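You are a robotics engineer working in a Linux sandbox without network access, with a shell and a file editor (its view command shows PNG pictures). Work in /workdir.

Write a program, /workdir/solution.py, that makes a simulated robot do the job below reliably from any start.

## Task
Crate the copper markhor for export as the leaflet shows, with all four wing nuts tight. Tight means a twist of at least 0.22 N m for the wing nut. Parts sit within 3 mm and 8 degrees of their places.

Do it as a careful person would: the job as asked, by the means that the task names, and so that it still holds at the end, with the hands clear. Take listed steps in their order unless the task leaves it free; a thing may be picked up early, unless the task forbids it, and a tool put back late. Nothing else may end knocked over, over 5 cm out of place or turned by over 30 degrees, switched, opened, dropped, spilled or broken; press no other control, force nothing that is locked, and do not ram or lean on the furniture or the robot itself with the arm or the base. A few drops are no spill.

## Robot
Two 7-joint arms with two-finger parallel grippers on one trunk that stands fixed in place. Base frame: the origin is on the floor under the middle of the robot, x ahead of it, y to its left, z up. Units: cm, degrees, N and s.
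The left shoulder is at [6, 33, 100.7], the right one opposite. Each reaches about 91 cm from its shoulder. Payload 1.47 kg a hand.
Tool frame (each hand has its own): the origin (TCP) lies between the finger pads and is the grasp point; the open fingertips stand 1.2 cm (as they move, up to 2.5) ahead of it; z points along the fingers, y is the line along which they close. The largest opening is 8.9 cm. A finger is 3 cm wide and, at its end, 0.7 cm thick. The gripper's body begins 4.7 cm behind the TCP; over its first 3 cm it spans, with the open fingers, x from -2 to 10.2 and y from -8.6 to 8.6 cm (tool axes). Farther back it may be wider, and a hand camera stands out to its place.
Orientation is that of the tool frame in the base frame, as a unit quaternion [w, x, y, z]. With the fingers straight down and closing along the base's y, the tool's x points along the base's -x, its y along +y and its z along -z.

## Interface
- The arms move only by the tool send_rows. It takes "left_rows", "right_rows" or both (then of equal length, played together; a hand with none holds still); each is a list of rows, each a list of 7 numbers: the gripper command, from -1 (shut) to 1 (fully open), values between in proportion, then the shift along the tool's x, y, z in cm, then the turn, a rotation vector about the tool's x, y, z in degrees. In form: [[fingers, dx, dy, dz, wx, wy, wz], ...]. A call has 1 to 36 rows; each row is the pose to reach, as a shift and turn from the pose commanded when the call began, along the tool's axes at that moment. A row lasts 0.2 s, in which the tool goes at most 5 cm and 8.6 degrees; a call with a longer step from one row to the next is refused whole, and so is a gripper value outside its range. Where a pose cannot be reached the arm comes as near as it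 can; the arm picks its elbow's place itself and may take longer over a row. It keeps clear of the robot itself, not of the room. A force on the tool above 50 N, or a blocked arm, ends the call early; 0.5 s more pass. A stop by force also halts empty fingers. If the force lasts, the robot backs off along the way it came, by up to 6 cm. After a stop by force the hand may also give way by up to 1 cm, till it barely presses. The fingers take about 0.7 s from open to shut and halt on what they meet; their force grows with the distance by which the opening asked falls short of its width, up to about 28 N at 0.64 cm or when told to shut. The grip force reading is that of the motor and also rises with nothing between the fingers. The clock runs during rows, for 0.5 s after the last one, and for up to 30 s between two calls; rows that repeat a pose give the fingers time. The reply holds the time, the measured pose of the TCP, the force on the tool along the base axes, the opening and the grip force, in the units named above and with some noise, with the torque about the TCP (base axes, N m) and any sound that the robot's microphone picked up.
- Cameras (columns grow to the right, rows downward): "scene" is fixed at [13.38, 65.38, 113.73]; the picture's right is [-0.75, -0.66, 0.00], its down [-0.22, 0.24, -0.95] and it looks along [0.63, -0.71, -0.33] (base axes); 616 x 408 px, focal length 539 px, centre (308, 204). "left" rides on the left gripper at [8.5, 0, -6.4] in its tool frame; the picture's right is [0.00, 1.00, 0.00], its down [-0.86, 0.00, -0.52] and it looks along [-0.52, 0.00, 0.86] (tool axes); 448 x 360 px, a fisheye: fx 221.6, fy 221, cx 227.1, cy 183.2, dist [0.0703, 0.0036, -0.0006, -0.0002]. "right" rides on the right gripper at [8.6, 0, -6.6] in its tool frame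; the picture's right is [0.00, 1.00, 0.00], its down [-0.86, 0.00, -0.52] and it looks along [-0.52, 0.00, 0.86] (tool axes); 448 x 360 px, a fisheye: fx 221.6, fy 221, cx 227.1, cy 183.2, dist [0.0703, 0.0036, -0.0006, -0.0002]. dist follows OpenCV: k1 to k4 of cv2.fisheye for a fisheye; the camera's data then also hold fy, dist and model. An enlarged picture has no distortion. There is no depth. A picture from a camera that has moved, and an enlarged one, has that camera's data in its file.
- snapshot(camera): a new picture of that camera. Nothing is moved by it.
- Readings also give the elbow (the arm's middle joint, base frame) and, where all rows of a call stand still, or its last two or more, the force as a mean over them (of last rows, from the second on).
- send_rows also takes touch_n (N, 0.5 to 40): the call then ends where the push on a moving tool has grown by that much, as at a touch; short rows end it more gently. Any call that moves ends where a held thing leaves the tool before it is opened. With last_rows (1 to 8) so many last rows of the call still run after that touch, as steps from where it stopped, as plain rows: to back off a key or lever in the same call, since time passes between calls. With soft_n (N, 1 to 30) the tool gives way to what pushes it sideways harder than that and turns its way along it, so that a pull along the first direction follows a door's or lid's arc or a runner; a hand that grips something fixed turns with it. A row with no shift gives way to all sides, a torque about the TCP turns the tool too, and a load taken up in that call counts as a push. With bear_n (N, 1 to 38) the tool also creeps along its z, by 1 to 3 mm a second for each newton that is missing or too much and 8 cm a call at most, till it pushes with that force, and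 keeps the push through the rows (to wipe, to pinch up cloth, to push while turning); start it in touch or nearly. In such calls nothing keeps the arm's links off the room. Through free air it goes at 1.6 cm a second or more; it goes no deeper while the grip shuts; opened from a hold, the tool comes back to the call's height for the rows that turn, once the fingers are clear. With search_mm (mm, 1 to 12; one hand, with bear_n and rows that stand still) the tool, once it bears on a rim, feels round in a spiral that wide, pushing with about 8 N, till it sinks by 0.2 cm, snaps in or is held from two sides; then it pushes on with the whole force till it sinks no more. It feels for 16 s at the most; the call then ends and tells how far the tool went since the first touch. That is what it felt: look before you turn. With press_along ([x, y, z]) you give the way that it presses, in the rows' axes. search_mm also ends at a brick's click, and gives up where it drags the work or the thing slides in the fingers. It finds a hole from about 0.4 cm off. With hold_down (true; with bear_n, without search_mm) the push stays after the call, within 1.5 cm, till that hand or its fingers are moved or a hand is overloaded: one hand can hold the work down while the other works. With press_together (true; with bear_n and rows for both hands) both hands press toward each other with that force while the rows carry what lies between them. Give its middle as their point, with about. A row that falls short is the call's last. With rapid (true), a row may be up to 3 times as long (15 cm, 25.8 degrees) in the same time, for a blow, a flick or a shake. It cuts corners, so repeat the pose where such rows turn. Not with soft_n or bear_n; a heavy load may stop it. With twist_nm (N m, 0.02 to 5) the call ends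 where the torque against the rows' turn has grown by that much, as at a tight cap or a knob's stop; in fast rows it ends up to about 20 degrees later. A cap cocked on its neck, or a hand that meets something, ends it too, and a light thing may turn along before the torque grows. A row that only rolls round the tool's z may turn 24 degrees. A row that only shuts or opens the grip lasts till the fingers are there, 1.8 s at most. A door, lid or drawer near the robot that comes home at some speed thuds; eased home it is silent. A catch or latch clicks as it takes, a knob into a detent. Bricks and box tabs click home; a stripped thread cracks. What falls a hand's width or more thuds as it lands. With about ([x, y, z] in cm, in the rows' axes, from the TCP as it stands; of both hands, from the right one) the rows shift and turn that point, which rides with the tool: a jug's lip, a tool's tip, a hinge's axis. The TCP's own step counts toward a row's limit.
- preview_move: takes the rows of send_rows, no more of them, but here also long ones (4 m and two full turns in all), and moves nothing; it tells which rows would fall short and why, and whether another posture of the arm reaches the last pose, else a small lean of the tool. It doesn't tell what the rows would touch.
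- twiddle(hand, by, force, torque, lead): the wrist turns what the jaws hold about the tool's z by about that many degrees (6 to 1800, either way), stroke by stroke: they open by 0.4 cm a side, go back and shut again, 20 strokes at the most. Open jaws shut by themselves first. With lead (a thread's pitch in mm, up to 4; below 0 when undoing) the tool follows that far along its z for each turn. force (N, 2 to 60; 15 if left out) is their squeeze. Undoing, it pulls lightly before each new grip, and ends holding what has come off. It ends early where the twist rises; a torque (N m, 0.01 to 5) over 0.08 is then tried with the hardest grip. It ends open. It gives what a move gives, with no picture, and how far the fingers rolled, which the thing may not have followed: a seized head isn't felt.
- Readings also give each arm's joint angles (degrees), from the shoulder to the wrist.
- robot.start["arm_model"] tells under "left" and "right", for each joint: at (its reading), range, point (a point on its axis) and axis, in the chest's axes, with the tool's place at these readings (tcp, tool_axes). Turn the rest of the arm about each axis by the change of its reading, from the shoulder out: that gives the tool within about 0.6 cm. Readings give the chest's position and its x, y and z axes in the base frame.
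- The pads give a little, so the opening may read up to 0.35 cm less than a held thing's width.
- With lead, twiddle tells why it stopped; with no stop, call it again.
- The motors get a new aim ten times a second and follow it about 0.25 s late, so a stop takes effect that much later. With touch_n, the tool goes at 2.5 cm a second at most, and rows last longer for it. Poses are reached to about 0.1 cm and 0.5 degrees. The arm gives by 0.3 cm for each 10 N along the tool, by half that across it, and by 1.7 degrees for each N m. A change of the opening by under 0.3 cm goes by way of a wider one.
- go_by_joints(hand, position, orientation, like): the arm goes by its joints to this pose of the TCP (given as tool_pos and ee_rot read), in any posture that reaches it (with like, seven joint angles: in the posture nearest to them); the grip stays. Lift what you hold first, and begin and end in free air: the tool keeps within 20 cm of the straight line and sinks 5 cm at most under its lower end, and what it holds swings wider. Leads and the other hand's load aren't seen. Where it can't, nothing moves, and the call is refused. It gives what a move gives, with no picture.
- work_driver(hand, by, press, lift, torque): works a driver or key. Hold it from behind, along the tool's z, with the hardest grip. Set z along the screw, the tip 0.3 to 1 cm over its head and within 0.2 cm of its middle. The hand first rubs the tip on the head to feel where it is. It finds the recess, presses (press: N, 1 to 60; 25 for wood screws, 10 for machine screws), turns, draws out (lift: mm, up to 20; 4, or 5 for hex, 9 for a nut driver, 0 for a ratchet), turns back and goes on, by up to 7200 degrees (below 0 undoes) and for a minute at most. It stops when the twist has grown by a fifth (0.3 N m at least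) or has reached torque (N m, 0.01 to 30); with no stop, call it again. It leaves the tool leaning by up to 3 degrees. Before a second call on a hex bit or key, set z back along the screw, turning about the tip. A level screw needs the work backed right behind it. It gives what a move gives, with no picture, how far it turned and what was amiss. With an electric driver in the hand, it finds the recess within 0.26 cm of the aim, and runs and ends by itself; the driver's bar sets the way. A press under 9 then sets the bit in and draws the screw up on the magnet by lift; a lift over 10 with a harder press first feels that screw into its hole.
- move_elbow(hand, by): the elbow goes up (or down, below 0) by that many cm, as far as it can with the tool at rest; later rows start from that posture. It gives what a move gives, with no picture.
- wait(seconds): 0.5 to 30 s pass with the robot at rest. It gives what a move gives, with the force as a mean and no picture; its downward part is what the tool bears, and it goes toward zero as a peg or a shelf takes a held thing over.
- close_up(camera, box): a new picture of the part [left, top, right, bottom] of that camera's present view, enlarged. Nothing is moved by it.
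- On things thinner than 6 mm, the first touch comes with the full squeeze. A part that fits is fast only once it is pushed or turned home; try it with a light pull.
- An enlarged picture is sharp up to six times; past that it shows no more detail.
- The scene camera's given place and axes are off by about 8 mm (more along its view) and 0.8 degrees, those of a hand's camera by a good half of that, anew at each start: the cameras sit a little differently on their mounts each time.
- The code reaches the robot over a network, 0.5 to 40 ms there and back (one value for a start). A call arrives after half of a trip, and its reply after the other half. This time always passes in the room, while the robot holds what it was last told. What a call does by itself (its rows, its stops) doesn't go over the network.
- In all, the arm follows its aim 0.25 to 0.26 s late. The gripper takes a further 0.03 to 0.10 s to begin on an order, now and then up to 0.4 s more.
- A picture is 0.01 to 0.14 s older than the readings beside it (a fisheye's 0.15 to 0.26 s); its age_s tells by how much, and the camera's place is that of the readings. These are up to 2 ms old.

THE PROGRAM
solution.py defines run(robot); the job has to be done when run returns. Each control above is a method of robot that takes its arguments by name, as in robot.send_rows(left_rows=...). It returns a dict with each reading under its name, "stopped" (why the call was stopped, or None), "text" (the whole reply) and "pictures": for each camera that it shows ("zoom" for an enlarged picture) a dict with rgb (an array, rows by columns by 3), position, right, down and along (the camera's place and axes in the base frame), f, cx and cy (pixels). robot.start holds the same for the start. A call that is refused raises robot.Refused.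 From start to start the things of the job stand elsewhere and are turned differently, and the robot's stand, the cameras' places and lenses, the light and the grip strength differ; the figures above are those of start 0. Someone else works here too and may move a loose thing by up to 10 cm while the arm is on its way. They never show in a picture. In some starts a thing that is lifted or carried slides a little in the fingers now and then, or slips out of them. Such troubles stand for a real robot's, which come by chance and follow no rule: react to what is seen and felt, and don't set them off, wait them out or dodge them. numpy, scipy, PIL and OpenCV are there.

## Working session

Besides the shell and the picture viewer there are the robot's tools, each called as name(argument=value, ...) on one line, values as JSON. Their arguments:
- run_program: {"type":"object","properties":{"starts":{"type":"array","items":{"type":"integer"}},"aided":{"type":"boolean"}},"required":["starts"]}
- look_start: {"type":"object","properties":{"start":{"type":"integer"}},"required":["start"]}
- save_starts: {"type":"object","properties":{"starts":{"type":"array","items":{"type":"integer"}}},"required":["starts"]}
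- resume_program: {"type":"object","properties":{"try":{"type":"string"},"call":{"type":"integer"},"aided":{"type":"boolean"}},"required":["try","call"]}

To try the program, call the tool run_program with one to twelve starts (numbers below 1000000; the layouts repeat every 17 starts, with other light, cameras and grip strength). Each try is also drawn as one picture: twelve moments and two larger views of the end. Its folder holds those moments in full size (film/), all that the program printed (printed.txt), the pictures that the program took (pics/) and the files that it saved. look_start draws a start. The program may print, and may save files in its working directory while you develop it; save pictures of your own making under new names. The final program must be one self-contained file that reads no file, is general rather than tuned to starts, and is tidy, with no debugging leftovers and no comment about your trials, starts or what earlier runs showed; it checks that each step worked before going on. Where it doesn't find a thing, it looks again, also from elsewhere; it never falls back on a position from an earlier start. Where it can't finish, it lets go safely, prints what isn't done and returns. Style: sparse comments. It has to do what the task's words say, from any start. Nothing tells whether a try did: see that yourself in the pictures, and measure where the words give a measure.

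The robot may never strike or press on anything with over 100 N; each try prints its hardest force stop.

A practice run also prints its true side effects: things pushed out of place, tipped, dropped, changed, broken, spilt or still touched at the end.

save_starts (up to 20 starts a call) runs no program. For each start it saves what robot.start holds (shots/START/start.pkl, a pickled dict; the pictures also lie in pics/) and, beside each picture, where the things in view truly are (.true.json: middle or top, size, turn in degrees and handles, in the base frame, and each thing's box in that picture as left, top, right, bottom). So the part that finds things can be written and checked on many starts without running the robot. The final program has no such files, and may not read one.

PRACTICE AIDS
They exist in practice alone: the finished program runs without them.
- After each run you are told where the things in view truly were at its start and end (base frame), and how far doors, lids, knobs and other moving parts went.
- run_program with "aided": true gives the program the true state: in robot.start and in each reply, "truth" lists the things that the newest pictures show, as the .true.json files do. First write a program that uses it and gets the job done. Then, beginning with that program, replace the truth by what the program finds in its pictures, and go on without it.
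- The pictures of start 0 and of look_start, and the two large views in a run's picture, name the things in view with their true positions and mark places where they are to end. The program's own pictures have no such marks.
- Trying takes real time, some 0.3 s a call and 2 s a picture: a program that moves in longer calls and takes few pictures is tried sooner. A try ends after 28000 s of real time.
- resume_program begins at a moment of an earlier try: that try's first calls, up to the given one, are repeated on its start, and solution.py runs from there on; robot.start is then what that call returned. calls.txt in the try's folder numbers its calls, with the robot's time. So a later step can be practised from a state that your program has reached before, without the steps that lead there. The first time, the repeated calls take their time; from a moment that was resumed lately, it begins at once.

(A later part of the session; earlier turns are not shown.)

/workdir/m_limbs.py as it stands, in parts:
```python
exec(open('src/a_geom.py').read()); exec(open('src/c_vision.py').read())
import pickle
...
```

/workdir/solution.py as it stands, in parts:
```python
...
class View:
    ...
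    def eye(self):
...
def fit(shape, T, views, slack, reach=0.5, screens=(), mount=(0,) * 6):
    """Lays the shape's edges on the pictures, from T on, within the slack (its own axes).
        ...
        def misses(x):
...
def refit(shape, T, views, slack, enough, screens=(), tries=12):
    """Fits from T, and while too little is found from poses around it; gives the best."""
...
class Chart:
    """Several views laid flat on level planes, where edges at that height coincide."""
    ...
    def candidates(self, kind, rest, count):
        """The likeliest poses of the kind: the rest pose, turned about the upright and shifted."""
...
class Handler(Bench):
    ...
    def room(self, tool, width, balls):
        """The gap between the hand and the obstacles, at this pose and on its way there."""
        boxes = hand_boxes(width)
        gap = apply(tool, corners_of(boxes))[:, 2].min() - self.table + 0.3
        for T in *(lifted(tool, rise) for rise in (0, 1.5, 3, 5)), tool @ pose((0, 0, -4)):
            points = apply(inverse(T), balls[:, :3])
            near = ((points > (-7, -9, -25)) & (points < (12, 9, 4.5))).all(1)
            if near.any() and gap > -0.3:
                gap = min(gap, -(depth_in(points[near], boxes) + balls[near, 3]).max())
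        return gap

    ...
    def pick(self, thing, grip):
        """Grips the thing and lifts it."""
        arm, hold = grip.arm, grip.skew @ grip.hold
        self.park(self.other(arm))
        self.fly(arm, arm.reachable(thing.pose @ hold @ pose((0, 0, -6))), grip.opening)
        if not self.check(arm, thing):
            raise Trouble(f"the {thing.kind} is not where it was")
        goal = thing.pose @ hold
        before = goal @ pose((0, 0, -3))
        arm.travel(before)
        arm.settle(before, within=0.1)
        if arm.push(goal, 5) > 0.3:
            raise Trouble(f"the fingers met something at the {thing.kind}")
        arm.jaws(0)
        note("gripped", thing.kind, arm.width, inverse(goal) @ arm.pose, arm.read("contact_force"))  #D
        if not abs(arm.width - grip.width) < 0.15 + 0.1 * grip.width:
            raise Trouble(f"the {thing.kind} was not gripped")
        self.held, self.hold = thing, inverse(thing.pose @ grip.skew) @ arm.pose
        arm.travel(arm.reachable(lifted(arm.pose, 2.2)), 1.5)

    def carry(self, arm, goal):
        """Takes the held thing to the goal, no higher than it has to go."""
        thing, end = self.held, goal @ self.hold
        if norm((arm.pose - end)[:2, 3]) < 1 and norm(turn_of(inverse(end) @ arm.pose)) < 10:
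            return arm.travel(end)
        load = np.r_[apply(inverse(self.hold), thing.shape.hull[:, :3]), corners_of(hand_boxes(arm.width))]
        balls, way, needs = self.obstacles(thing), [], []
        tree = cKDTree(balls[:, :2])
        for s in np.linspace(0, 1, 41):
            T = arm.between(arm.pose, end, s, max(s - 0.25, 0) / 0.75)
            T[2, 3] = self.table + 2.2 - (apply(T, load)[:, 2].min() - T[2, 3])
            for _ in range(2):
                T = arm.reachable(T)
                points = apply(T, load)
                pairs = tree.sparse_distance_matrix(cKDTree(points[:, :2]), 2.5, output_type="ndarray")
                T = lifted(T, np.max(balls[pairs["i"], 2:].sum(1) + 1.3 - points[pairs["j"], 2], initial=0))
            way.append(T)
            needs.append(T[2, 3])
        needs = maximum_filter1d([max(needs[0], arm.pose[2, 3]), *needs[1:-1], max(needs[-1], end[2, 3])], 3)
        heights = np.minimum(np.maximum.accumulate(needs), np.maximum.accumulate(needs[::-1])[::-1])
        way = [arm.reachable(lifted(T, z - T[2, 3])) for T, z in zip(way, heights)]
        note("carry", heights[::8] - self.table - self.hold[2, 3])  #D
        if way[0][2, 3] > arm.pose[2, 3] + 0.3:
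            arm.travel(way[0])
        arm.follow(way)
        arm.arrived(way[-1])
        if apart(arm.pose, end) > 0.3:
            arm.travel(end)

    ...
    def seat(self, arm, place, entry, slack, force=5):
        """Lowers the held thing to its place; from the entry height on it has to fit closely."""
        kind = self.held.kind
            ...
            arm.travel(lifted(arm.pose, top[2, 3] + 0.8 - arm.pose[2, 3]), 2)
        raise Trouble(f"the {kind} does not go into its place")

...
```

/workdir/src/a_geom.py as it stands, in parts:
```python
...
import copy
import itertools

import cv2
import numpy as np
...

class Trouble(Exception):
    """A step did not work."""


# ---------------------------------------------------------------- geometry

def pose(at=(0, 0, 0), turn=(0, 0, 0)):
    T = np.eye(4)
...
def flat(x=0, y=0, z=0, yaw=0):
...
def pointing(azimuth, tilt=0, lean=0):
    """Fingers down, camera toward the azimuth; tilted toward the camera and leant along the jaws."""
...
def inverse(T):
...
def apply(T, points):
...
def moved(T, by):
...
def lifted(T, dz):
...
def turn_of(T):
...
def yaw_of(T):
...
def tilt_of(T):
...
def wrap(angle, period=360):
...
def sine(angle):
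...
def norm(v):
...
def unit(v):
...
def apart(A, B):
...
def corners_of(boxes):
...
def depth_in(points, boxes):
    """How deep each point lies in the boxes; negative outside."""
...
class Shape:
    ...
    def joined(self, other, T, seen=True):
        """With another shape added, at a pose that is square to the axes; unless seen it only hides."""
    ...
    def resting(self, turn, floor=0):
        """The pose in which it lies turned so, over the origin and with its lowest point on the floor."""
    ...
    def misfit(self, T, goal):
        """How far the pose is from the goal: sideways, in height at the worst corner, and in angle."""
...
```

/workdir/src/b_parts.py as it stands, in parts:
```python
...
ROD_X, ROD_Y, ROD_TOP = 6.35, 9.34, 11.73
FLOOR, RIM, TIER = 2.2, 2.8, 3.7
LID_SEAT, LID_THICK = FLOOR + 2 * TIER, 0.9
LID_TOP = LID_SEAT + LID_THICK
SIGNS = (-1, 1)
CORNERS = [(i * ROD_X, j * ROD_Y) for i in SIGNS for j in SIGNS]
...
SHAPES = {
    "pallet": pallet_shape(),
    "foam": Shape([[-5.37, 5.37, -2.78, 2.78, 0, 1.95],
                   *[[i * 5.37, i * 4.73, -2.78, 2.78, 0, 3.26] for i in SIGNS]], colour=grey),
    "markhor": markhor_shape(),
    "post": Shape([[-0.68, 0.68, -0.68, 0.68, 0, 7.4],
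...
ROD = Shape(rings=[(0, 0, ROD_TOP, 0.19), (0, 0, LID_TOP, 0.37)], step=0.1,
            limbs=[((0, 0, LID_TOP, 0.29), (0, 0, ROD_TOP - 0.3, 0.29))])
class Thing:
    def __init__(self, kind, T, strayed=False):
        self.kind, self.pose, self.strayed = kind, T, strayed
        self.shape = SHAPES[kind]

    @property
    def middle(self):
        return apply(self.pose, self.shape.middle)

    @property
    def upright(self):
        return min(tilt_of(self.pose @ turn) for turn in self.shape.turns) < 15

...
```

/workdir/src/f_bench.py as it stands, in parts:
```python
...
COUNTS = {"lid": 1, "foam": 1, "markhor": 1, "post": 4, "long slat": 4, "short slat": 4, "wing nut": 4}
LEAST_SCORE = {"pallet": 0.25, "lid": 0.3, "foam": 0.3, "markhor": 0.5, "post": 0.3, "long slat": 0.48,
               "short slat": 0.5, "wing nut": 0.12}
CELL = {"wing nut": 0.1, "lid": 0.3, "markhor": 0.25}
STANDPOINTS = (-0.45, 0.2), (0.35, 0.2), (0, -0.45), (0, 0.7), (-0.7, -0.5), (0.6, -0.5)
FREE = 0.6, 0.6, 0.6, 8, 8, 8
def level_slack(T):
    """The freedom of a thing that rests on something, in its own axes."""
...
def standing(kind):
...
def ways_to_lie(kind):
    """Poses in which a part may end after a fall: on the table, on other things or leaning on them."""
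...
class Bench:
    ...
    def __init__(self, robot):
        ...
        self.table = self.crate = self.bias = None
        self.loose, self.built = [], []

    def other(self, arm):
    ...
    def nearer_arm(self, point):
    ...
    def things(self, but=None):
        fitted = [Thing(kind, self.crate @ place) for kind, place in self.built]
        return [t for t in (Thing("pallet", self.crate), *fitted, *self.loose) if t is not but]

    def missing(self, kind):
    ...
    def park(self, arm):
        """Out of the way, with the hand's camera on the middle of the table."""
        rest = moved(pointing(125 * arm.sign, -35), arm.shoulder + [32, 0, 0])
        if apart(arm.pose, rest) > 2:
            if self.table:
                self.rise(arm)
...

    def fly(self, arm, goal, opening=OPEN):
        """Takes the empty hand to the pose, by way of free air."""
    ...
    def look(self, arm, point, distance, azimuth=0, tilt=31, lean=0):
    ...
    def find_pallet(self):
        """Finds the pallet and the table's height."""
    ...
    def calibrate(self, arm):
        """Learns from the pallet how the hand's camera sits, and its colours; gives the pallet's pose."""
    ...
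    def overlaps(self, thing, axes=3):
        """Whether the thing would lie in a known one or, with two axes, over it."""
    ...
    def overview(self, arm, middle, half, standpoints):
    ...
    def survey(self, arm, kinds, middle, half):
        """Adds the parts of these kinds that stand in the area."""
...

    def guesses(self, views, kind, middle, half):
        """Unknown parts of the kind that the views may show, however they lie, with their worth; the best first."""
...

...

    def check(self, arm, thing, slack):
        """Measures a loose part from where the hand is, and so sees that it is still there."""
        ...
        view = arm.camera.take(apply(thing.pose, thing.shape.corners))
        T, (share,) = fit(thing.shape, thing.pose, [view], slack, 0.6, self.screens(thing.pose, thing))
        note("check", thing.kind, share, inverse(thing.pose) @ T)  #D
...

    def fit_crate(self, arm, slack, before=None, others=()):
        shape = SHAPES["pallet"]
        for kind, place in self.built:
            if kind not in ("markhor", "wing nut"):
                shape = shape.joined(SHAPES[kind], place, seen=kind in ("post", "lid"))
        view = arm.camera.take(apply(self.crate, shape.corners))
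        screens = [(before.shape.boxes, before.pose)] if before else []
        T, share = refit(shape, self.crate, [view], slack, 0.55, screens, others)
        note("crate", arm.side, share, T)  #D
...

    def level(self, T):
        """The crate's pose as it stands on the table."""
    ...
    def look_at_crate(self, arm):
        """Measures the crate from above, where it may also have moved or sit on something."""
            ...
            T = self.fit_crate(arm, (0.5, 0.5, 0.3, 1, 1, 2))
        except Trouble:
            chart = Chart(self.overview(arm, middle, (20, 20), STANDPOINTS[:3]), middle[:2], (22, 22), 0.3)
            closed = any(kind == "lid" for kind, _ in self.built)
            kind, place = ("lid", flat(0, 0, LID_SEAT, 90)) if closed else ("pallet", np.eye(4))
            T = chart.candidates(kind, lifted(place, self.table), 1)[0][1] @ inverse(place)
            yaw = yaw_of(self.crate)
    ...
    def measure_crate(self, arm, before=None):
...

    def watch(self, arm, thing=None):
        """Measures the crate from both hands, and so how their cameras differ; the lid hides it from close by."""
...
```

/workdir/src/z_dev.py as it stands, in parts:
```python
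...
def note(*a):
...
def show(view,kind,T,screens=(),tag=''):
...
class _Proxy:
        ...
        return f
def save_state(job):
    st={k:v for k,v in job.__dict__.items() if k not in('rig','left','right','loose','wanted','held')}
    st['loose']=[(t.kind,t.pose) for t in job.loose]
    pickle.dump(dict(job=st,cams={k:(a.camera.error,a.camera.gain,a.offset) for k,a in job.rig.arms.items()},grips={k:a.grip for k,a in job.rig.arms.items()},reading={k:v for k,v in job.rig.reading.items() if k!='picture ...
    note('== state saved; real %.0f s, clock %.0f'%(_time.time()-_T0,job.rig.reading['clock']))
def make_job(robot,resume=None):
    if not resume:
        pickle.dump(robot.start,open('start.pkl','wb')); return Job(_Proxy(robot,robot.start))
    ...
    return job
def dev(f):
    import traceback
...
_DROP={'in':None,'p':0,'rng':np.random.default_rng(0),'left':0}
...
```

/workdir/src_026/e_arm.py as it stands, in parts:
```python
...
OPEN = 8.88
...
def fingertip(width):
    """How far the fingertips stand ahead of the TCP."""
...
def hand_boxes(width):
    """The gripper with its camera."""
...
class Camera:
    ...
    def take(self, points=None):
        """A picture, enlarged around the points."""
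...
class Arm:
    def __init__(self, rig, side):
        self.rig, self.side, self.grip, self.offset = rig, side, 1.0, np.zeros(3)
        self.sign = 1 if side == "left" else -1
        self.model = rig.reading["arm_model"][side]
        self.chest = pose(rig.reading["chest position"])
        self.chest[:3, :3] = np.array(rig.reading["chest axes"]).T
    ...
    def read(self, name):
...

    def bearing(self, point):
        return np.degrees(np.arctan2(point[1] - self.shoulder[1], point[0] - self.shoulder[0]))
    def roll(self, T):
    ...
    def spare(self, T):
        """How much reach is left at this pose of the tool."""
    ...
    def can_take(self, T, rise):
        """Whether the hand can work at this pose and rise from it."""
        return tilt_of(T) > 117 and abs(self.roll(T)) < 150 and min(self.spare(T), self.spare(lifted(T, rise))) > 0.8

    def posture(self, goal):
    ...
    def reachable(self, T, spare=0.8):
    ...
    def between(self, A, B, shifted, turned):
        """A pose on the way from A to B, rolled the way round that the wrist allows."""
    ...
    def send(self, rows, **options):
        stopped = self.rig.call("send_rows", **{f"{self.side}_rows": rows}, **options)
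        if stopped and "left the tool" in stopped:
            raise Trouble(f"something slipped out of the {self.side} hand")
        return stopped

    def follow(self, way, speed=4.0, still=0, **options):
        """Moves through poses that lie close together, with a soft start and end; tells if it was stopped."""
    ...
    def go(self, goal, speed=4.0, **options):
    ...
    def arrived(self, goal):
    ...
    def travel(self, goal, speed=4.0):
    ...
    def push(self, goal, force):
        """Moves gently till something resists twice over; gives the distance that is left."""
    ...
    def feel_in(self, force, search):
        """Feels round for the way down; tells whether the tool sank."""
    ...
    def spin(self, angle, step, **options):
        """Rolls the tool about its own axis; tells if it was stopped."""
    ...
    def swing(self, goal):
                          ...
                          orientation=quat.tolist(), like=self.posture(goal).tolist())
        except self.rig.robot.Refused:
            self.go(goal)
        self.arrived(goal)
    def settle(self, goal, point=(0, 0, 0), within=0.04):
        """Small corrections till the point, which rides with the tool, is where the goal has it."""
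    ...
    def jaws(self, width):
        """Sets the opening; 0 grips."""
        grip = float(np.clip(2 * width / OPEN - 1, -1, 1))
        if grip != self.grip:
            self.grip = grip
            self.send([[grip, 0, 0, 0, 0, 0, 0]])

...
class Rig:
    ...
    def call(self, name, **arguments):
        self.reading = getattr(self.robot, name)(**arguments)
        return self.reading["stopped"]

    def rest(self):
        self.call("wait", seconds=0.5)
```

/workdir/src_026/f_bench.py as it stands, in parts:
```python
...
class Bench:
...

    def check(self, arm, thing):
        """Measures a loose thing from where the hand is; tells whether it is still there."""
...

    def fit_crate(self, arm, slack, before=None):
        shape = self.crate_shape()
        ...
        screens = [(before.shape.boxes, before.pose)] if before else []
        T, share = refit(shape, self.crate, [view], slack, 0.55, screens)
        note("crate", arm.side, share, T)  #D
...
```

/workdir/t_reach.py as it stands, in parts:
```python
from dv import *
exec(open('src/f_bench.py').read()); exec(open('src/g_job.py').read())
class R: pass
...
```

View /workdir/start0/pics/000_scene.png

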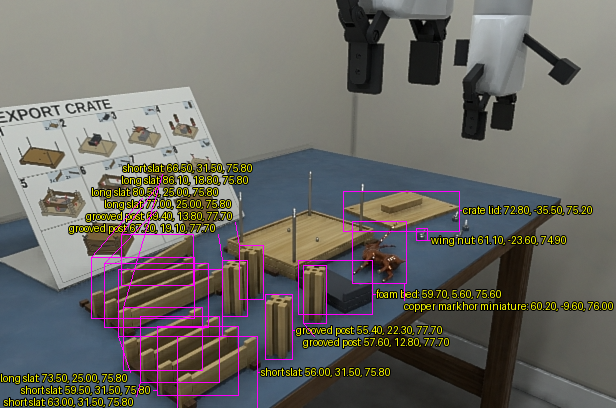

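```bash
cd /workdir; ls runs | tail -30; ls runs/026*; cat src/x_drop.py; cat rep.sh; cat tx.py; cat lint.py; cat mont.py
```

```text
019_start1
019_start2
019_start3
019_start6
020_start1
020_start3
020_start6
021_start1
021_start6
022_start6
023_start3
023_start6
024_start1
024_start6
025_start0
025_start1
025_start2
025_start4
025_start5
025_start6
026_start0
026_start1
026_start2
026_start4
026_start5
027_start0
027_start3
027_start4
027_start5
027_start6
runs/026_start0:
calls.txt
film
film.png
notes.txt
pics
printed.txt
show
solution.py
start.pkl
state_1031.pkl
state_1139.pkl
state_118.pkl
state_177.pkl
state_208.pkl
state_241.pkl
state_272.pkl
state_302.pkl
state_346.pkl
state_376.pkl
state_408.pkl
state_439.pkl
state_482.pkl
state_529.pkl
state_560.pkl
state_620.pkl
state_814.pkl
state_90.pkl
state_918.pkl
texts.txt
views

runs/026_start1:
calls.txt
film
film.png
notes.txt
pics
printed.txt
show
solution.py
start.pkl
state_122.pkl
state_186.pkl
state_217.pkl
state_245.pkl
state_274.pkl
state_304.pkl
state_363.pkl
state_391.pkl
state_423.pkl
state_454.pkl
state_97.pkl
texts.txt
trace.txt
views

runs/026_start2:
calls.txt
film
film.png
notes.txt
pics
printed.txt
show
solution.py
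start.pkl
state_1061.pkl
state_128.pkl
state_191.pkl
state_221.pkl
state_247.pkl
state_276.pkl
state_304.pkl
state_349.pkl
state_376.pkl
state_405.pkl
state_458.pkl
state_492.pkl
state_521.pkl
state_551.pkl
state_615.pkl
state_720.pkl
state_831.pkl
state_94.pkl
state_942.pkl
texts.txt
views

runs/026_start4:
calls.txt
film
film.png
notes.txt
pics
printed.txt
show
solution.py
start.pkl
state_122.pkl
state_182.pkl
state_213.pkl
state_239.pkl
state_267.pkl
state_298.pkl
state_329.pkl
state_360.pkl
state_393.pkl
state_424.pkl
state_456.pkl
state_492.pkl
state_522.pkl
state_96.pkl
texts.txt
trace.txt
views

runs/026_start5:
calls.txt
film
film.png
notes.txt
pics
printed.txt
show
solution.py
start.pkl
state_122.pkl
state_186.pkl
state_218.pkl
state_249.pkl
state_282.pkl
state_311.pkl
state_340.pkl
state_367.pkl
state_398.pkl
state_431.pkl
state_463.pkl
state_494.pkl
state_525.pkl
state_577.pkl
state_741.pkl
state_91.pkl
state_917.pkl
texts.txt
trace.txt
views
def experiment(job,robot):
    rng=np.random.default_rng(seed_of(robot)); job.look_round(); log=[]
    def drop(kind,arm,grips,target):
        for thing in sorted([t for t in job.loose if t.kind==kind],key=lambda t:apart(t.pose,job.crate)):
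            try:
                grip,goal=job.choose(thing,grips,[moved(flat(*target,job.table+12,y),rng.normal(0,2,3)*[1,1,0]) for y in (0,90,180,270)])
                job.pick(thing,grip); _DROP.update(arm=arm); _DROP['in']=int(rng.integers(0,14)); job.carry(arm,goal); arm.jaws(OPEN)
            except Trouble as t: note('T',t)
            _DROP['in']=None; job.held=None; job.loose.remove(thing); arm.jaws(4); job.rise(arm)
    x,y=job.crate[:2,3]
    drop('wing nut',job.right,[Grip(job.right,(0,0,0.35),1.41)],(x-17,y-14))
    if rng.random()<.5: drop('post',job.left,[Grip(job.left,(0,0,5.2),2.58,t,t/200) for t in (0,8,15,22,30)],(x-16,y+15))
    for kind in 'short slat','long slat':
        half=SHAPES[kind].bounds[1,0]
        drop(kind,job.left,[Grip(job.left,(half-3.2,0,1.7),0.59,0,abs(lean)/50,1.4+abs(lean)/40,skew=pose((0,0,2.4),(lean,0,0))@pose((0,0,-2.4))) for lean in range(-48,49,4)],(x-15,y+18))
    for arm,(cx,cy),half in (job.left,(x-5,y+27),(22,20)),(job.right,(x-10,y-24),(20,20)):
        truth={}
        for dx,dy in (-0.45, 0.2), (0.35, 0.2), (0, -0.45), (0, 0.7), (-0.7, -0.5), (0.6, -0.5):
            job.look(arm,(cx+dx*half[0],cy+arm.sign*dy*half[1],job.table),36); arm.camera.take(); log.append(('wide',arm.side,_N[0]))
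            for t in job.rig.robot.truth: truth[t['name']+str(np.round(t['centre']))]=t
        for name,t in truth.items():
            c=np.array(t.get('centre',t.get('middle')))
            log.append(('truth',t))
            if ('nut' in name)==(arm is job.right) and ('nut' in name or (('post' in name or 'slat' in name) and rng.random()<.4)) and c[2]>70:
                r=2.5 if 'nut' in name else 5 if 'post' in name else 9
                for az,tilt,lean in (0,31,0),(0,60,0),(40*arm.sign,35,25*arm.sign):
                    try: job.look(arm,c,24,arm.bearing(c)+az,tilt,lean); arm.camera.take(c+corners_of([[[-r,r],[-r,r],[-1,1]]])); log.append(('zoom',name,_N[0]))
                    except Trouble as e: note('T',e)
    pickle.dump(log,open('log.pkl','wb')); save_state(job)
#!/bin/bash
# notes of a run (default the newest), montage of its overlays
cd /workdir; d=$(ls -d runs/${1}* | tail -1); echo $d; grep -v "^[0-9]* found" $d/notes.txt | grep -E "${G:-.}" | tail -${T:-1000} | cut -c1-${W:-130}
ls $d/show/*.jpg >/dev/null 2>&1 && python3 mont.py tmp/a.png ${C:-4} ${S:-0.8} $(ls $d/show/*${F}*.jpg | tail -${N:-12})
import sys,glob,re
d=sorted(glob.glob('runs/'+sys.argv[1]+'*'))[-1]; a,b=int(sys.argv[2]),int(sys.argv[3]); side=sys.argv[4] if len(sys.argv)>4 else 'left'
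keys=sys.argv[5].split(',') if len(sys.argv)>5 else ['tool_pos','joint angles']
for l in open(d+'/texts.txt'):
    n=int(l.split()[0])
    if a<=n<=b:
        P=l.strip().split(' | '); rest=[p for p in P[1:] if not re.match('(left|right)_|chest|(left|right) joints allow',p)]
        print(n,P[0].split()[1],P[0].split()[-1],*[p.split(': ')[1].replace(', ',',') for p in P for k in keys if p.startswith(side+'_'+k)],' '.join(rest)[:260])
import ast,builtins,dis,types,re
src=open('solution.py').read(); code=compile(src,'s','exec'); G={'__name__':'x'}; exec(code,G)
def walk(c):
    for i in dis.get_instructions(c):
        if i.opname=='LOAD_GLOBAL' and i.argval not in G and not hasattr(builtins,i.argval): print('UNDEFINED',i.argval,c.co_name)
    for k in c.co_consts:
        if isinstance(k,types.CodeType): walk(k)
walk(code)
tree=ast.parse(src)
defs={n.name for n in ast.walk(tree) if isinstance(n,ast.FunctionDef)}|{n.attr for n in ast.walk(tree) if isinstance(n,ast.Attribute) and isinstance(n.ctx,ast.Store)}
for n in ast.walk(tree):
    if isinstance(n,ast.Attribute) and isinstance(n.value,ast.Name) and n.value.id in('self','arm','thing','grip','job','giver','taker','view') and n.attr not in defs and n.attr!='__dict__': print('ATTR?',n.value.id,n.attr,n.lineno)
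import sys
from PIL import Image
def mont(files,out,cols=2,scale=1.0):
    ims=[Image.open(f).convert('RGB') for f in files]
    ims=[i.resize((int(i.width*scale),int(i.height*scale)),Image.LANCZOS) for i in ims]
    w=max(i.width for i in ims);h=max(i.height for i in ims)
    rows=(len(ims)+cols-1)//cols
    M=Image.new('RGB',(w*cols,h*rows))
    for k,i in enumerate(ims): M.paste(i,((k%cols)*w,(k//cols)*h))
    M.save(out)
if __name__=='__main__':
    mont(sys.argv[4:],sys.argv[1],int(sys.argv[2]),float(sys.argv[3]))
```

```bash
cd /workdir; for s in 0 2; do grep -E "touch|confirm|TROUBLE|held wing|felt" runs/026_start$s/notes.txt | cut -c1-120; echo; done; grep -E "stroke|step|again" runs/026_start0/notes.txt | head -40 | cut -c1-120; grep -h TROUBLE runs/02[0-6]*/notes.txt | cut -d' ' -f2- | sort | uniq -c
```

```text
90 confirm foam 0.75 <-0.08 0.00 0.08|1.4 0.0 0.1>
118 confirm markhor 0.57 <-0.01 0.00 0.13|-0.3 -1.2 0.0>
177 confirm post 0.92 <-0.05 -0.01 0.04|0.1 0.2 -0.7>
208 confirm post 0.96 <0.08 -0.06 0.08|-0.0 -0.3 0.7>
233 felt [0.09 0.01 -4.85] [0.10 -0.30 -0.10]
241 confirm post 0.97 <0.11 0.02 0.12|0.0 -0.0 -0.4>
272 confirm post 0.98 <-0.08 -0.03 0.03|-0.0 0.2 -0.4>
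302 confirm long slat 0.86 <-0.07 -0.07 0.16|-0.5 -0.8 0.1>
325 felt [0.23 0.25 -0.02] [0.80 -2.40 0.00]
346 confirm long slat 0.62 <-0.06 0.01 0.15|-0.0 0.7 -0.5>
376 confirm short slat 0.81 <0.02 -0.09 0.10|-0.5 0.2 -0.7>
408 confirm short slat 0.84 <-0.04 -0.11 0.06|-0.2 -0.1 0.3>
439 confirm long slat 0.99 <0.01 0.06 -0.04|1.0 -0.1 0.2>
473 felt [-0.60 -0.82 -1.82] [-1.20 1.10 1.80]
482 confirm long slat 0.59 <0.05 0.14 -0.34|0.9 0.4 0.6>
529 confirm short slat 0.66 <-0.15 0.10 -0.48|1.1 -1.6 -0.2>
560 confirm short slat 0.83 <-0.01 -0.01 0.04|0.1 -0.3 -0.2>
590 felt [-0.39 0.34 -0.03] [-3.00 -2.20 2.20]
601 felt [-0.02 0.15 0.00] [1.50 2.40 1.40]
613 felt [-0.13 0.12 -2.09] [0.40 0.00 -0.30]
620 confirm lid 0.74 <0.01 -0.12 0.33|0.1 1.8 0.1>
638 held wing nut 0.82 <0.08 -0.06 0.05|0.0 0.1 0.0> 1.42
644 touch [0.08 -0.01 -0.48] 110.02 1.42 [-0.20 -1.00 0.40] [0.01 0.00 0.00]
645 touch [0.05 -0.02 -0.48] 110.01 1.42 [0.30 -0.40 0.00] [0.04 -0.01 0.02]
646 felt [-0.03 -0.24 -0.62] [0.90 0.40 0.70]
814 confirm wing nut 0.58 <0.19 -0.01 0.16|-0.3 -0.1 0.4>
832 held wing nut 0.78 <-0.04 0.09 0.03|-0.0 -0.0 6.5> 1.37
835 touch [0.11 -0.00 -0.62] 103.83 1.37 [1.20 0.10 0.00] [0.00 -0.08 -0.03]
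918 confirm wing nut 0.92 <-0.03 -0.01 0.12|0.3 -0.2 0.1>
936 held wing nut 0.91 <0.11 0.05 0.05|-0.0 0.2 -0.5> 1.42
940 touch [0.03 0.01 -0.64] 109.99 1.42 [0.20 0.50 0.40] [0.01 -0.02 -0.02]
1031 confirm wing nut 0.72 <-0.10 0.04 -0.11|-0.2 -0.1 1.3>
1048 held wing nut 0.87 <0.14 -0.03 0.09|0.0 0.1 -2.2> 1.42
1052 touch [-0.03 0.08 -0.13] 112.05 1.42 [0.40 -0.10 -0.20] [0.01 -0.02 0.01]
1053 touch [0.17 0.03 -0.01] 112.03 1.42 [0.00 0.80 0.10] [0.01 0.01 0.00]
1054 felt [-0.19 -0.05 -0.70] [0.40 -1.10 0.50]
1139 confirm wing nut 0.85 <0.02 0.01 0.01|0.0 0.3 1.1>

94 confirm foam 0.76 <-0.03 -0.03 0.08|1.4 -0.1 0.0>
128 confirm markhor 0.56 <-0.01 -0.08 0.10|-0.1 -0.8 0.4>
191 confirm post 0.92 <-0.02 0.04 0.06|0.1 0.2 -0.7>
221 confirm post 0.98 <0.06 0.02 0.11|-0.0 -0.1 -0.1>
247 confirm post 0.96 <-0.01 0.01 0.08|0.1 0.1 -0.0>
276 confirm post 0.98 <-0.02 0.00 0.13|0.1 0.0 -0.8>
304 confirm long slat 0.94 <0.05 0.01 0.09|0.3 -1.1 -0.1>
329 felt [-0.25 0.08 -0.01] [2.30 0.00 1.80]
349 confirm long slat 0.42 <0.01 0.18 -0.10|-2.4 2.4 0.8>
376 confirm short slat 0.87 <0.07 0.08 0.10|0.9 -1.0 -0.4>
405 confirm short slat 0.87 <0.01 0.13 0.04|1.4 0.1 0.5>
416 TROUBLE something slipped out of the left hand
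458 confirm long slat 0.92 <0.08 -0.08 0.01|0.1 -0.7 0.0>
484 felt [0.21 -0.15 -0.82] [-0.20 1.00 0.50]
492 confirm long slat 0.59 <0.01 -0.10 -0.64|1.9 1.6 -0.7>
521 confirm short slat 0.88 <0.09 0.06 -0.01|0.1 -0.7 -0.2>
551 confirm short slat 0.94 <0.01 0.04 -0.03|-0.0 -0.1 -0.1>
570 TROUBLE something slipped out of the right hand
615 confirm lid 0.77 <-0.06 0.03 -0.02|-0.0 -0.1 -0.2>
633 held wing nut 0.96 <0.01 -0.00 0.10|-0.0 -0.1 -0.4> 1.42
636 touch [0.03 -0.07 -0.67] 110.03 1.42 [0.40 0.20 0.00] [0.00 0.02 -0.01]
720 confirm wing nut 0.75 <-0.22 0.06 -0.03|0.5 -2.8 0.8>
738 held wing nut 0.98 <-0.07 0.07 -0.01|-0.0 -0.1 0.2> 1.42
744 touch [-0.11 -0.02 0.01] 109.09 1.42 [0.40 0.10 1.70] [0.00 -0.01 0.02]
745 touch [-0.12 0.01 -0.01] 109.06 1.42 [-0.90 -0.70 -0.30] [-0.03 0.04 0.02]
746 felt [0.08 -0.02 -0.62] [1.50 2.60 -0.70]
831 confirm wing nut 0.80 <0.12 -0.13 -0.04|-0.0 0.6 -2.8>
849 held wing nut 0.93 <-0.03 -0.04 -0.06|0.0 -0.0 -0.5> 1.39
851 touch [0.05 0.11 -0.01] 110.63 1.39 [0.30 -0.50 0.60] [0.02 0.01 0.00]
852 touch [-0.01 -0.05 -0.70] 110.66 1.39 [-0.40 0.90 0.30] [0.01 -0.04 0.02]
942 confirm wing nut 0.76 <-0.17 0.00 -0.16|0.1 -0.7 0.8>
963 held wing nut 0.86 <-0.04 0.10 0.06|-0.1 -0.0 -0.4> 1.39
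969 touch [0.03 0.04 -0.59] 109.67 1.39 [-0.30 0.50 1.10] [0.06 -0.05 -0.03]
1061 confirm wing nut 0.83 <0.08 -0.01 0.10|0.1 -0.1 1.2>

325   ~ row 3 (left hand): it sank and bears again, or is held from two sides []
473   ~ row 3 (left hand): it sank and bears again, or is held from two sides []
613   ~ row 3 (right hand): it sank and bears again, or is held from two sides []
646   ~ row 3 (right hand): it sank and bears again, or is held from two sides []
650 stroke [0.14 -0.16 -0.80] -70.16 1.43 [0.80 2.40 2.20] [0.05 0.03 0.03]
655 stroke [-0.06 -0.39 -0.85] -70.00 1.40 [-1.90 -3.30 2.40] [-0.08 0.06 0.00]
659 stroke [0.05 -0.21 -0.90] -70.15 1.41 [0.00 1.00 -0.70] [0.03 -0.02 0.02]
663 stroke [-0.09 -0.36 -0.92] -70.05 1.43 [-1.10 -1.60 -0.30] [-0.11 0.05 0.04]
668 stroke [0.05 -0.17 -1.07] -70.19 1.33 [1.20 3.30 -0.10] [0.03 0.01 0.03]
672 stroke [0.00 -0.38 -1.09] -69.84 1.34 [-0.70 -1.10 -2.10] [-0.06 0.01 0.00]
676 stroke [0.00 -0.25 -1.08] -70.23 1.34 [-0.40 -0.20 0.50] [-0.02 0.00 -0.05]
680 stroke [0.00 -0.25 -1.11] -70.13 1.35 [0.90 1.20 -1.40] [0.03 -0.04 -0.04]
684 stroke [-0.01 -0.36 -1.06] -69.76 1.33 [-2.10 -1.90 0.40] [0.02 0.01 0.05]
688 stroke [-0.06 -0.18 -1.03] -70.38 1.35 [-3.30 -1.70 1.10] [-0.07 -0.02 0.02]
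692 stroke [-0.01 -0.23 -0.64] 22.78 0.30 [0.10 0.60 0.50] [-0.02 0.02 0.01]
693 step 19.80 0.10 0.31
694 step 16.86 0.12 0.31
695 step 14.03 0.18 0.31
698 step 11.17 0.24 0.31
701 step 8.28 0.21 0.31
704 step 5.07 0.19 0.31
705 step 2.01 0.22 0.31
708 step -1.03 0.18 0.31
709 step -3.97 0.19 0.31
712 step -6.86 0.19 0.31
713 step -9.74 0.20 0.31
716 step -12.74 0.20 0.31
719 step -15.71 0.20 0.31
720 step -18.82 0.19 0.31
723 step -21.93 0.22 0.31
726 step -24.92 0.23 0.31
729 step -28.02 0.21 0.31
732 step -31.01 0.22 0.31
735 step -33.66 0.20 0.31
738 step -36.99 0.24 0.31
741 step -39.76 0.21 0.31
744 step -42.77 0.21 0.31
747 step -46.15 0.21 0.31
750 step -48.82 0.21 0.31
753 step -51.88 0.20 0.31
      3 TROUBLE something slipped out of the left hand
      1 TROUBLE something slipped out of the right hand
      6 TROUBLE the crate is not where it was
      1 TROUBLE the fingers met something at the wing nut
      1 TROUBLE the foam is not where it was
      1 TROUBLE the lid was not gripped
      1 TROUBLE the post does not go into its place
      1 TROUBLE the wing nut is not where it was
      1 TROUBLE the wing nut was not gripped
      2 TROUBLE there is no way to grip the lid
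      8 TROUBLE there is no way to grip the wing nut
```

View /workdir/runs/026_start0/film.png

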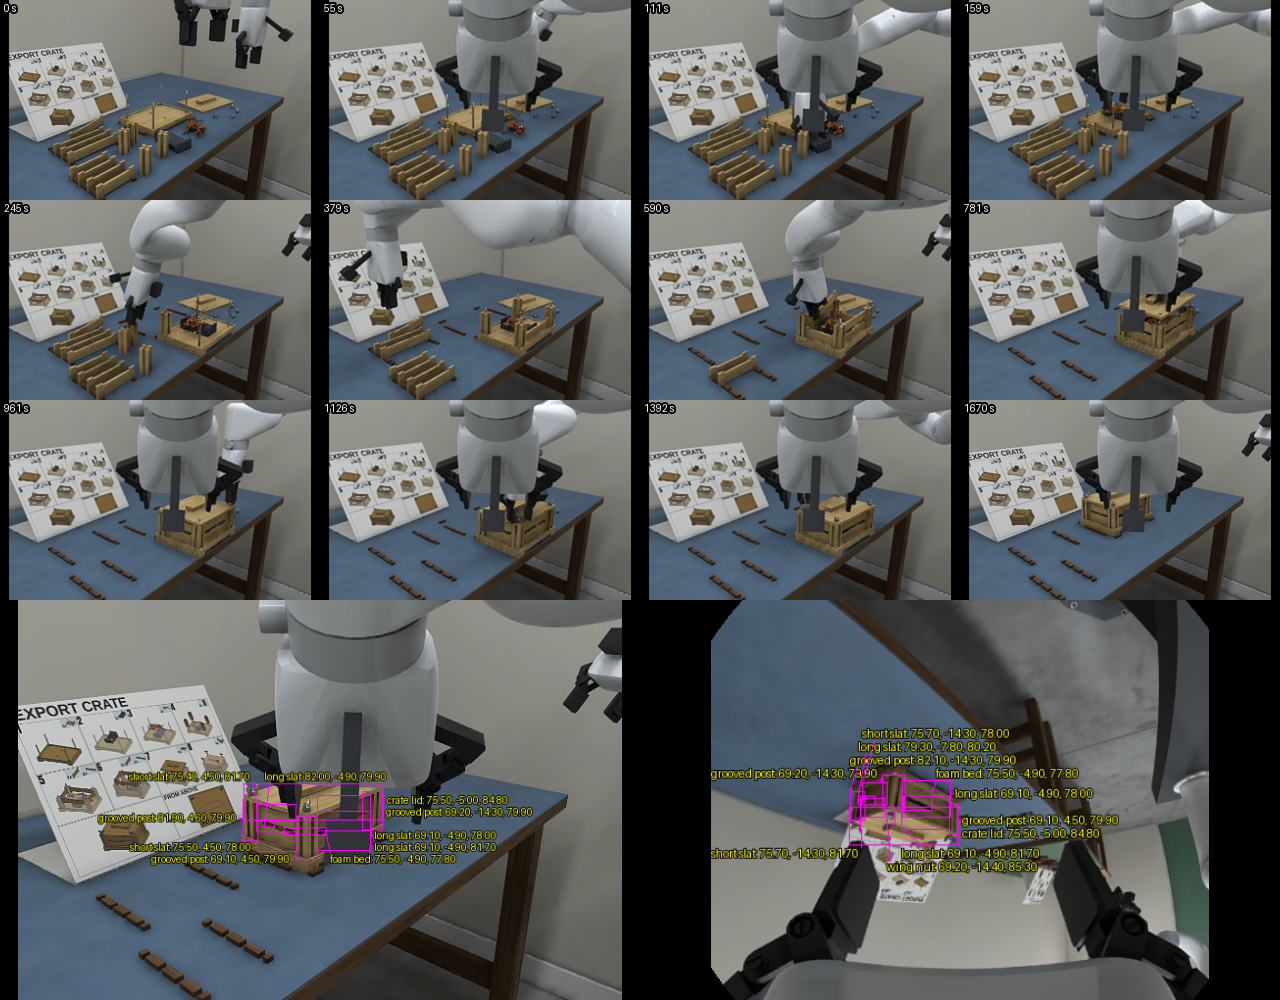

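```bash
cd /workdir; grep -h "left the tool" runs/026*/texts.txt | cut -c1-330 | head -3; grep -h "left the tool" runs/026*/texts.txt | grep -o "\(left\|right\)_gripper_width: [0-9.-]*" | head; grep -h "pulled" runs/*/notes.txt | head -5; grep -h -A3 "rods" runs/026_start0/notes.txt | head; grep -E "back|lifted|hangs|set |home" runs/026_start[02]/notes.txt; grep -E "stroke|step" runs/026_start2/notes.txt | sed -n 10,24p | cut -c1-100
```

```text
315 send_rows {} clock: 395.4 | left_tool_pos: [69.41, 14.3, 82.96] | left_ee_rot: [-0.005, 0.891, -0.455, 0.004] | left_contact_force: [0.0, -0.1, -0.2] | left_wrist_torque: [0.04, -0.02, 0.01] | left_gripper_width: 0.0 | left_gripper_force: 22.7 | left_joint angles: [18.1, 45.6, -2.3, 73.6, 1.3, 60.3, -38.3] | left_elbow: [29.
416 send_rows {} clock: 510.7 | left_tool_pos: [80.16, 30.18, 80.17] | left_ee_rot: [0.052, 0.704, 0.707, 0.05] | left_contact_force: [-0.4, 0.1, 0.0] | left_wrist_torque: [-0.01, 0.0, 0.02] | left_gripper_width: 0.01 | left_gripper_force: 22.8 | left_joint angles: [3.2, 63.3, -2.2, 48.8, 2.0, 59.8, 91.7] | left_elbow: [34.51, 3
570 send_rows {} clock: 698.3 | left_tool_pos: [37.96, 33.1, 100.77] | left_ee_rot: [0.269, 0.438, 0.846, -0.139] | left_contact_force: [-0.4, 0.2, 1.0] | left_wrist_torque: [-0.05, 0.04, 0.0] | left_gripper_width: 8.88 | left_gripper_force: 0.0 | left_joint angles: [-11.1, -42.8, -8.7, 153.6, 31.8, 61.4, 93.5] | left_elbow: [-9
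left_gripper_width: 0.0
right_gripper_width: 8.88
left_gripper_width: 0.01
right_gripper_width: 8.89
left_gripper_width: 8.88
right_gripper_width: 0.0
327 pulled [-0.06 -0.11 -0.97] -160.75 1.40 [-2.80 -1.10 0.80] [-0.03 0.09 0.01]
284 pulled [-5.74 -0.14 0.15] [2.90 -0.20 5.20]
137 rods 0.60 0.57 [-0.10 1.10 0.30] [-0.30 -1.00 -0.70]
139 near 0.60 0.57 [-2.60 0.90 -3.40] [1.90 -2.50 -2.40]
150 crate left 0.94 <57.27 -4.78 73.77|0.0 0.0 0.4>
150 choose post left <0.00 0.00 7.68|180.0 0.0 0.0> <63.56 4.60 75.97|0.0 0.0 0.4> 0.68
runs/026_start0/notes.txt:1245 back <-0.17 -0.84 13.53|-118.7 -117.3 -24.9>
runs/026_start0/notes.txt:1252 lifted 2.81 [0.80 0.60 -9.00] [-0.10 0.06 0.01]
runs/026_start0/notes.txt:1256 hangs <0.35 0.10 -0.11|0.3 -2.4 -1.0> <0.20 0.54 -0.11|0.3 -2.2 -0.5>
runs/026_start0/notes.txt:1258 set [0.04 -0.05 -0.12] [2.10 -1.30 -4.30]
runs/026_start0/notes.txt:1265 home <0.01 -0.01 -0.07|0.0 0.0 0.2>
runs/026_start2/notes.txt:1149 back <-0.17 -1.04 13.57|-115.8 -114.0 -29.5>
runs/026_start2/notes.txt:1155 lifted 2.82 [-0.40 0.10 -8.20] [-0.09 0.04 -0.01]
runs/026_start2/notes.txt:1159 hangs <0.14 0.10 -0.37|-0.2 -1.0 -0.6> <0.77 -0.16 -0.37|0.8 -1.7 -0.6>
runs/026_start2/notes.txt:1163 set [0.04 0.04 0.31] [-1.10 -0.50 2.90]
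runs/026_start2/notes.txt:1167 set [0.17 -0.11 0.09] [1.70 -1.50 -1.50]
runs/026_start2/notes.txt:1174 home <-0.11 -0.05 0.22|0.0 0.0 -0.6>
677 stroke [-0.05 -0.09 -1.10] -70.09 1.39 [0.10 0.80 0.40] [0.03 -0.01 -0.02]
681 stroke [-0.06 -0.07 -1.11] -70.12 1.37 [0.80 0.90 -2.90] [0.06 -0.01 -0.04]
685 stroke [-0.04 -0.08 -1.12] -69.99 1.32 [0.90 1.00 -2.40] [0.07 0.02 -0.06]
689 stroke [-0.06 -0.02 -1.07] 77.13 1.30 [-2.50 0.20 0.50] [-0.05 -0.03 -0.11]
690 step 74.45 0.07 1.30
691 step 71.69 0.09 1.30
694 step 68.37 0.17 1.30
697 step 65.52 0.18 1.30
698 step 62.85 0.21 1.30
701 step 59.27 0.22 1.30
704 step 56.41 0.29 1.30
707 step 53.61 0.25 1.33
710 step 50.59 0.30 1.32
713 step 47.43 0.34 1.37
750 stroke [-0.05 0.08 -0.83] -70.34 1.39 [-1.60 4.10 0.40] [-0.03 0.06 0.08]
```

```bash
cd /workdir; cat > tmp/ed1.py <<'EOF'
import re
def sub(path,old,new,count=1):
    s=open(path).read(); assert old in s,(path,old); open(path,'w').write(s.replace(old,new,count))
A,B,E,F='src/a_geom.py','src/b_parts.py','src/e_arm.py','src/f_bench.py'
sub(A,'import itertools\n','import itertools\nfrom collections import namedtuple\n')
sub(A,'''class Trouble(Exception):
    """A step did not work."""
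''','''class Trouble(Exception):
    """A step did not work."""


class Impasse(Exception):
    """The job cannot go on."""
''')
sub(B,'''        self.shape = SHAPES[kind]
''','''        self.shape, self.place = SHAPES[kind], None
''')
sub(E,'''        self.sign = 1 if side == "left" else -1
''','''        self.sign = 1 if side == "left" else -1
        self.held = self.clasp = self.hold = None
''')
sub(E,'''    def bearing(self, point):''','''    @property
    def load(self):
        """The pose of the thing that is held."""
        return self.pose @ inverse(self.hold)

    def bearing(self, point):''')
sub(E,'''        return tilt_of(T) > 117 and abs(self.roll(T)) < 150 and min(self.spare(T), self.spare(lifted(T, rise))) > 0.8
''','''        spares = self.spare(T), self.spare(lifted(T, rise))
        return tilt_of(T) > 117 and abs(self.roll(T)) < 150 and min(spares) > 0.8 and max(spares) < 32
''')
sub(E,'''        stopped = self.rig.call("send_rows", **{f"{self.side}_rows": rows}, **options)
        if stopped and "left the tool" in stopped:
            raise Trouble(f"something slipped out of the {self.side} hand")
        return stopped
''','''        return self.rig.call("send_rows", **{f"{self.side}_rows": rows}, **options)
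''')
sub(E,'''        except self.rig.robot.Refused:
            self.go(goal)''','''        except Trouble:
            self.go(goal)''')
sub(E,'''        if grip != self.grip:
            self.grip = grip
''','''        if grip != self.grip:
            self.grip, self.held = grip, None
''')
sub(E,'''        self.reading = getattr(self.robot, name)(**arguments)
        return self.reading["stopped"]
''','''        try:
            self.reading = getattr(self.robot, name)(**arguments)
        except self.robot.Refused as refusal:
            raise Trouble(f"a move was refused ({refusal})") from None
        stopped = self.reading["stopped"]
        for arm in self.arms.values():
            if arm.held and arm.width < 0.15:
                thing, arm.held = arm.held, None
                thing.pose = arm.load
                raise Trouble(f"the {thing.kind} slipped out of the {arm.side} hand")
        if stopped and "left the tool" in stopped:
            raise Trouble("something slipped out of a hand")
        return stopped
''')
sub(F,'''        self.loose, self.built = [], []
''','''        self.loose, self.built = [], []
''')
sub(F,'''        fitted = [Thing(kind, self.crate @ place) for kind, place in self.built]
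        return [t for t in (Thing("pallet", self.crate), *fitted, *self.loose) if t is not but]
''','''        for thing in self.built:
            thing.pose = self.crate @ thing.place
        return [t for t in (Thing("pallet", self.crate), *self.built, *self.loose) if t is not but]

    def fitted(self, kind):
        return [thing for thing in self.built if thing.kind == kind]
''')
sub(F,'''        if apart(arm.pose, rest) > 2:
''','''        if apart(arm.pose, rest) > 2 and not arm.held:
''')
s=open(F).read()
a=s.index('    def guesses('); b=s.index('    def check(')
s=s[:a]+'''    def guesses(self, views, kind, middle, half, hints):
        """Unknown parts of the kind that the views may show, however they lie, with their worth; the best first."""
        chart, found = Chart(views, middle[:2], half, CELL.get(kind, 0.15)), []
        things = [Thing(kind, hint.pose, True) for hint in hints if hint.kind == kind]
        for rest in ways_to_lie(kind):
            likely = (Thing(kind, T, True) for score, T in chart.candidates(kind, lifted(rest, self.table), 14)
                      if score > LEAST_SCORE[kind] / 2)
            things += itertools.islice(itertools.filterfalse(self.overlaps, likely), 3)
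        for thing in things:
            screens = self.screens(thing.pose)
            thing.pose, shares = fit(thing.shape, thing.pose, views, FREE, 0.7, screens)
            lowest = apply(thing.pose, thing.shape.hull[:, :3])[:, 2].min()
            if lowest > self.table - 0.6 and len(shares) > 1 and not self.overlaps(thing):
                purity = np.mean([view.purity(thing.shape, thing.pose, screens) for view in views])
                found.append((shares.mean() * min(purity + 0.3, 1), thing))
        return sorted(found, key=lambda guess: -guess[0])

    def examine(self, arm, guess):
        """Looks closely where a part seems to be, and adds what is there."""
        middle, views = guess.middle, []
        radius = norm(np.ptp(guess.shape.bounds, axis=0)) / 2 + 1.5
        for azimuth, tilt, lean in (0, 31, 0), (0, 58, 0), (35, 35, 22):
            self.look(arm, middle, 27, arm.bearing(middle) + arm.sign * azimuth, tilt, arm.sign * lean)
            views.append(arm.camera.take(middle + radius * np.r_[np.eye(3), -np.eye(3)]))
        for worth, thing in self.guesses(views, guess.kind, middle, (radius + 2,) * 2, [guess])[:1]:
            note("examine", thing.kind, worth, thing.middle, tilt_of(thing.pose))  #D
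            [show(view, thing.kind, thing.pose, tag=str(k)) for k, view in enumerate(views[:2])]  #D
            if worth > 0.5:
                self.loose.append(thing)

    def hunt(self, point, hints=()):
        """Looks round the point for what has moved or is missing."""
        arm, half = self.nearer_arm(point), (20, 20)
        views = self.overview(arm, point, half, STANDPOINTS[:3])
        for thing in [t for t in self.loose if norm(t.middle[:2] - point[:2]) < 18]:
            screens = self.screens(thing.pose, thing)
            if fit(thing.shape, thing.pose, views, level_slack(thing.pose), 0.4, screens)[1].max() < 0.5:
                note("gone", thing.kind, thing.middle)  #D
                self.loose.remove(thing)
                hints = [*hints, thing]
        for kind in filter(self.missing, COUNTS):
            seen = []
            for worth, guess in self.guesses(views, kind, point, half, hints):
                fresh = all(norm(guess.middle - middle) > 2 for middle in seen) and not self.overlaps(guess)
                if worth > 0.3 and fresh and len(seen) < 2 + self.missing(kind) and self.missing(kind):
                    note("guess", kind, worth, guess.middle, tilt_of(guess.pose))  #D
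                    seen.append(guess.middle)
                    self.examine(arm, guess)

'''+s[b:]
s=s.replace('''    def check(self, arm, thing, slack):''','''    def check(self, arm, thing):''').replace('''        T, (share,) = fit(thing.shape, thing.pose, [view], slack, 0.6, self.screens(thing.pose, thing))''','''        screens = self.screens(thing.pose, thing)
        T, (share,) = fit(thing.shape, thing.pose, [view], level_slack(thing.pose), 0.6, screens)''')
s=s.replace('''    def fit_crate(self, arm, slack, before=None, others=()):''','''    def fit_crate(self, arm, slack, before=None):''').replace('0.55, screens, others)','0.55, screens)')
s=s.replace('''        for kind, place in self.built:
            if kind not in ("markhor", "wing nut"):
                shape = shape.joined(SHAPES[kind], place, seen=kind in ("post", "lid"))
''','''        for thing in self.built:
            if thing.kind not in ("markhor", "wing nut"):
                shape = shape.joined(thing.shape, thing.place, seen=thing.kind in ("post", "lid"))
''')
s=s.replace('''            closed = any(kind == "lid" for kind, _ in self.built)
            kind, place = ("lid", flat(0, 0, LID_SEAT, 90)) if closed else ("pallet", np.eye(4))
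''','''            kind, place = ("lid", flat(0, 0, LID_SEAT, 90)) if self.fitted("lid") else ("pallet", np.eye(4))
''')
a=s.index('    def watch(')
s=s[:a]+'''    def watch(self, arm, before=None):
        """Measures the crate from both hands, and so how their cameras differ."""
        self.measure_crate(arm, before)
        self.bias = self.crate @ inverse(self.fit_crate(self.other(arm), (0.5,) * 6, before))

    def both_views(self, arm, thing, close):
        """Pictures of a part at the crate from both hands. From close by, only the parked one sees the crate whole."""
        self.rig.rest()
        if close:
            self.crate = self.level(self.bias @ self.fit_crate(self.other(arm), (0.5,) * 6, thing))
        else:
            self.watch(arm, thing)
        views = [hand.camera.take(apply(thing.pose, thing.shape.corners)) for hand in (arm, self.other(arm))]
        views[1].given = self.bias @ views[1].given
        return views

    def sight(self, arm, thing, slack, others=(), close=True):
        """Measures a part at the crate; gives its pose and the pictures."""
        views = self.both_views(arm, thing, close)
        screens = self.screens(thing.pose, thing)
        T, share = refit(thing.shape, thing.pose, views, slack, 0.7, screens, others)
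        note("sight", thing.kind, share, inverse(thing.pose) @ T, arm.width)  #D
        [show(view, thing.kind, T, screens) for view in views]  #D
        if share < 0.4:
            raise Trouble(f"the {thing.kind} is not seen where it should be")
        return T, views


'''
open(F,'w').write(s)
EOF
python3 tmp/ed1.py
cat > src/g_hands.py <<'EOF'
# ---------------------------------------------------------------- handling things

class Grip:
    """The tool's pose in a thing's axes. With a skew, the thing turns into the jaws as they shut."""

    def __init__(self, point, width, tilt=0, cost=0, spread=1.2, azimuth=0, lean=0, skew=None):
        self.width, self.opening, self.cost, self.skew = width, min(width + spread, OPEN), cost, skew
        self.hold = moved(pointing(azimuth, tilt, lean), point) @ pose((0, 0, -fingertip(width)))
        self.aim = self.hold if skew is None else skew @ self.hold

    def slid(self, hold):
        """The nearest hold that the flat pads allow."""
        off = inverse(self.hold) @ hold
        return self.hold @ pose(off[:3, 3] * (1, 0, 1), turn_of(off) * (0, 1, 0))


def slat_grips(half):
    return [Grip((x, 0, 1.7), 0.59, 0, (half - x) / 30 + abs(lean) / 50, 1.4 + abs(lean) / 40,
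                 skew=pose((0, 0, 2.4), (lean, 0, 0)) @ pose((0, 0, -2.4)) if lean else None)
            for x in np.arange(half - 3.2, 0, -0.5) for lean in range(-48, 49, 4)]


def edge_grips(half, sign):
    """Grips across the width of a slat that lies flat, which leave room for the other hand."""
    return [Grip((x, -sign * (0.24 - 1.5 * sine(abs(tilt))), TIER / 2), 2.66, 0, abs(x) / 30 + abs(tilt) / 40,
                 azimuth=tilt, lean=-90 * sign) for x in np.arange(half - 7, 3 - half, -1) for tilt in (0, -12, 12)]


# For each kind: the usual hand, grips, the height from which it has to fit closely, how it may
# lie in the hand, the force that seats it, and how far it may end off (sideways, in height, in angle).
Handling = namedtuple("Handling", "side grips entry slack force limits")
HANDLING = {
    "foam": Handling("right", [Grip((x, 0, 0.4 + 1.5 * sine(tilt)), 5.6, tilt, abs(x - 0.4) / 20 + tilt / 200, 1.0)
                               for x in np.arange(-3.5, 4, 0.5) for tilt in (10, 16, 22, 28)],
                     FLOOR + 1, (0.5, 0.1, 0.5, 0.5, 5, 0.5), 4, (0.3, 0.4, 7)),
    "markhor": Handling("right", [Grip((-1.95, 4.37, -0.96 + 1.5 * sine(tilt)), 6.5, tilt, abs(tilt - 16) / 100, 1.3,
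                                       azimuth) for tilt in (10, 16, 22) for azimuth in (0, 180)],
                        6.6, (0.5, 0.5, 0.5, 8, 8, 8), 2.5, (0.3, 0.7, 7)),
    "post": Handling("left", [Grip((0, 0, 5.2), 2.58, tilt, tilt / 200) for tilt in (0, 8, 15, 22, 30)],
                     ROD_TOP, (0.3, 0.1, 0.3, 1, 3, 1), 5, (0.5, 0.5, 7)),
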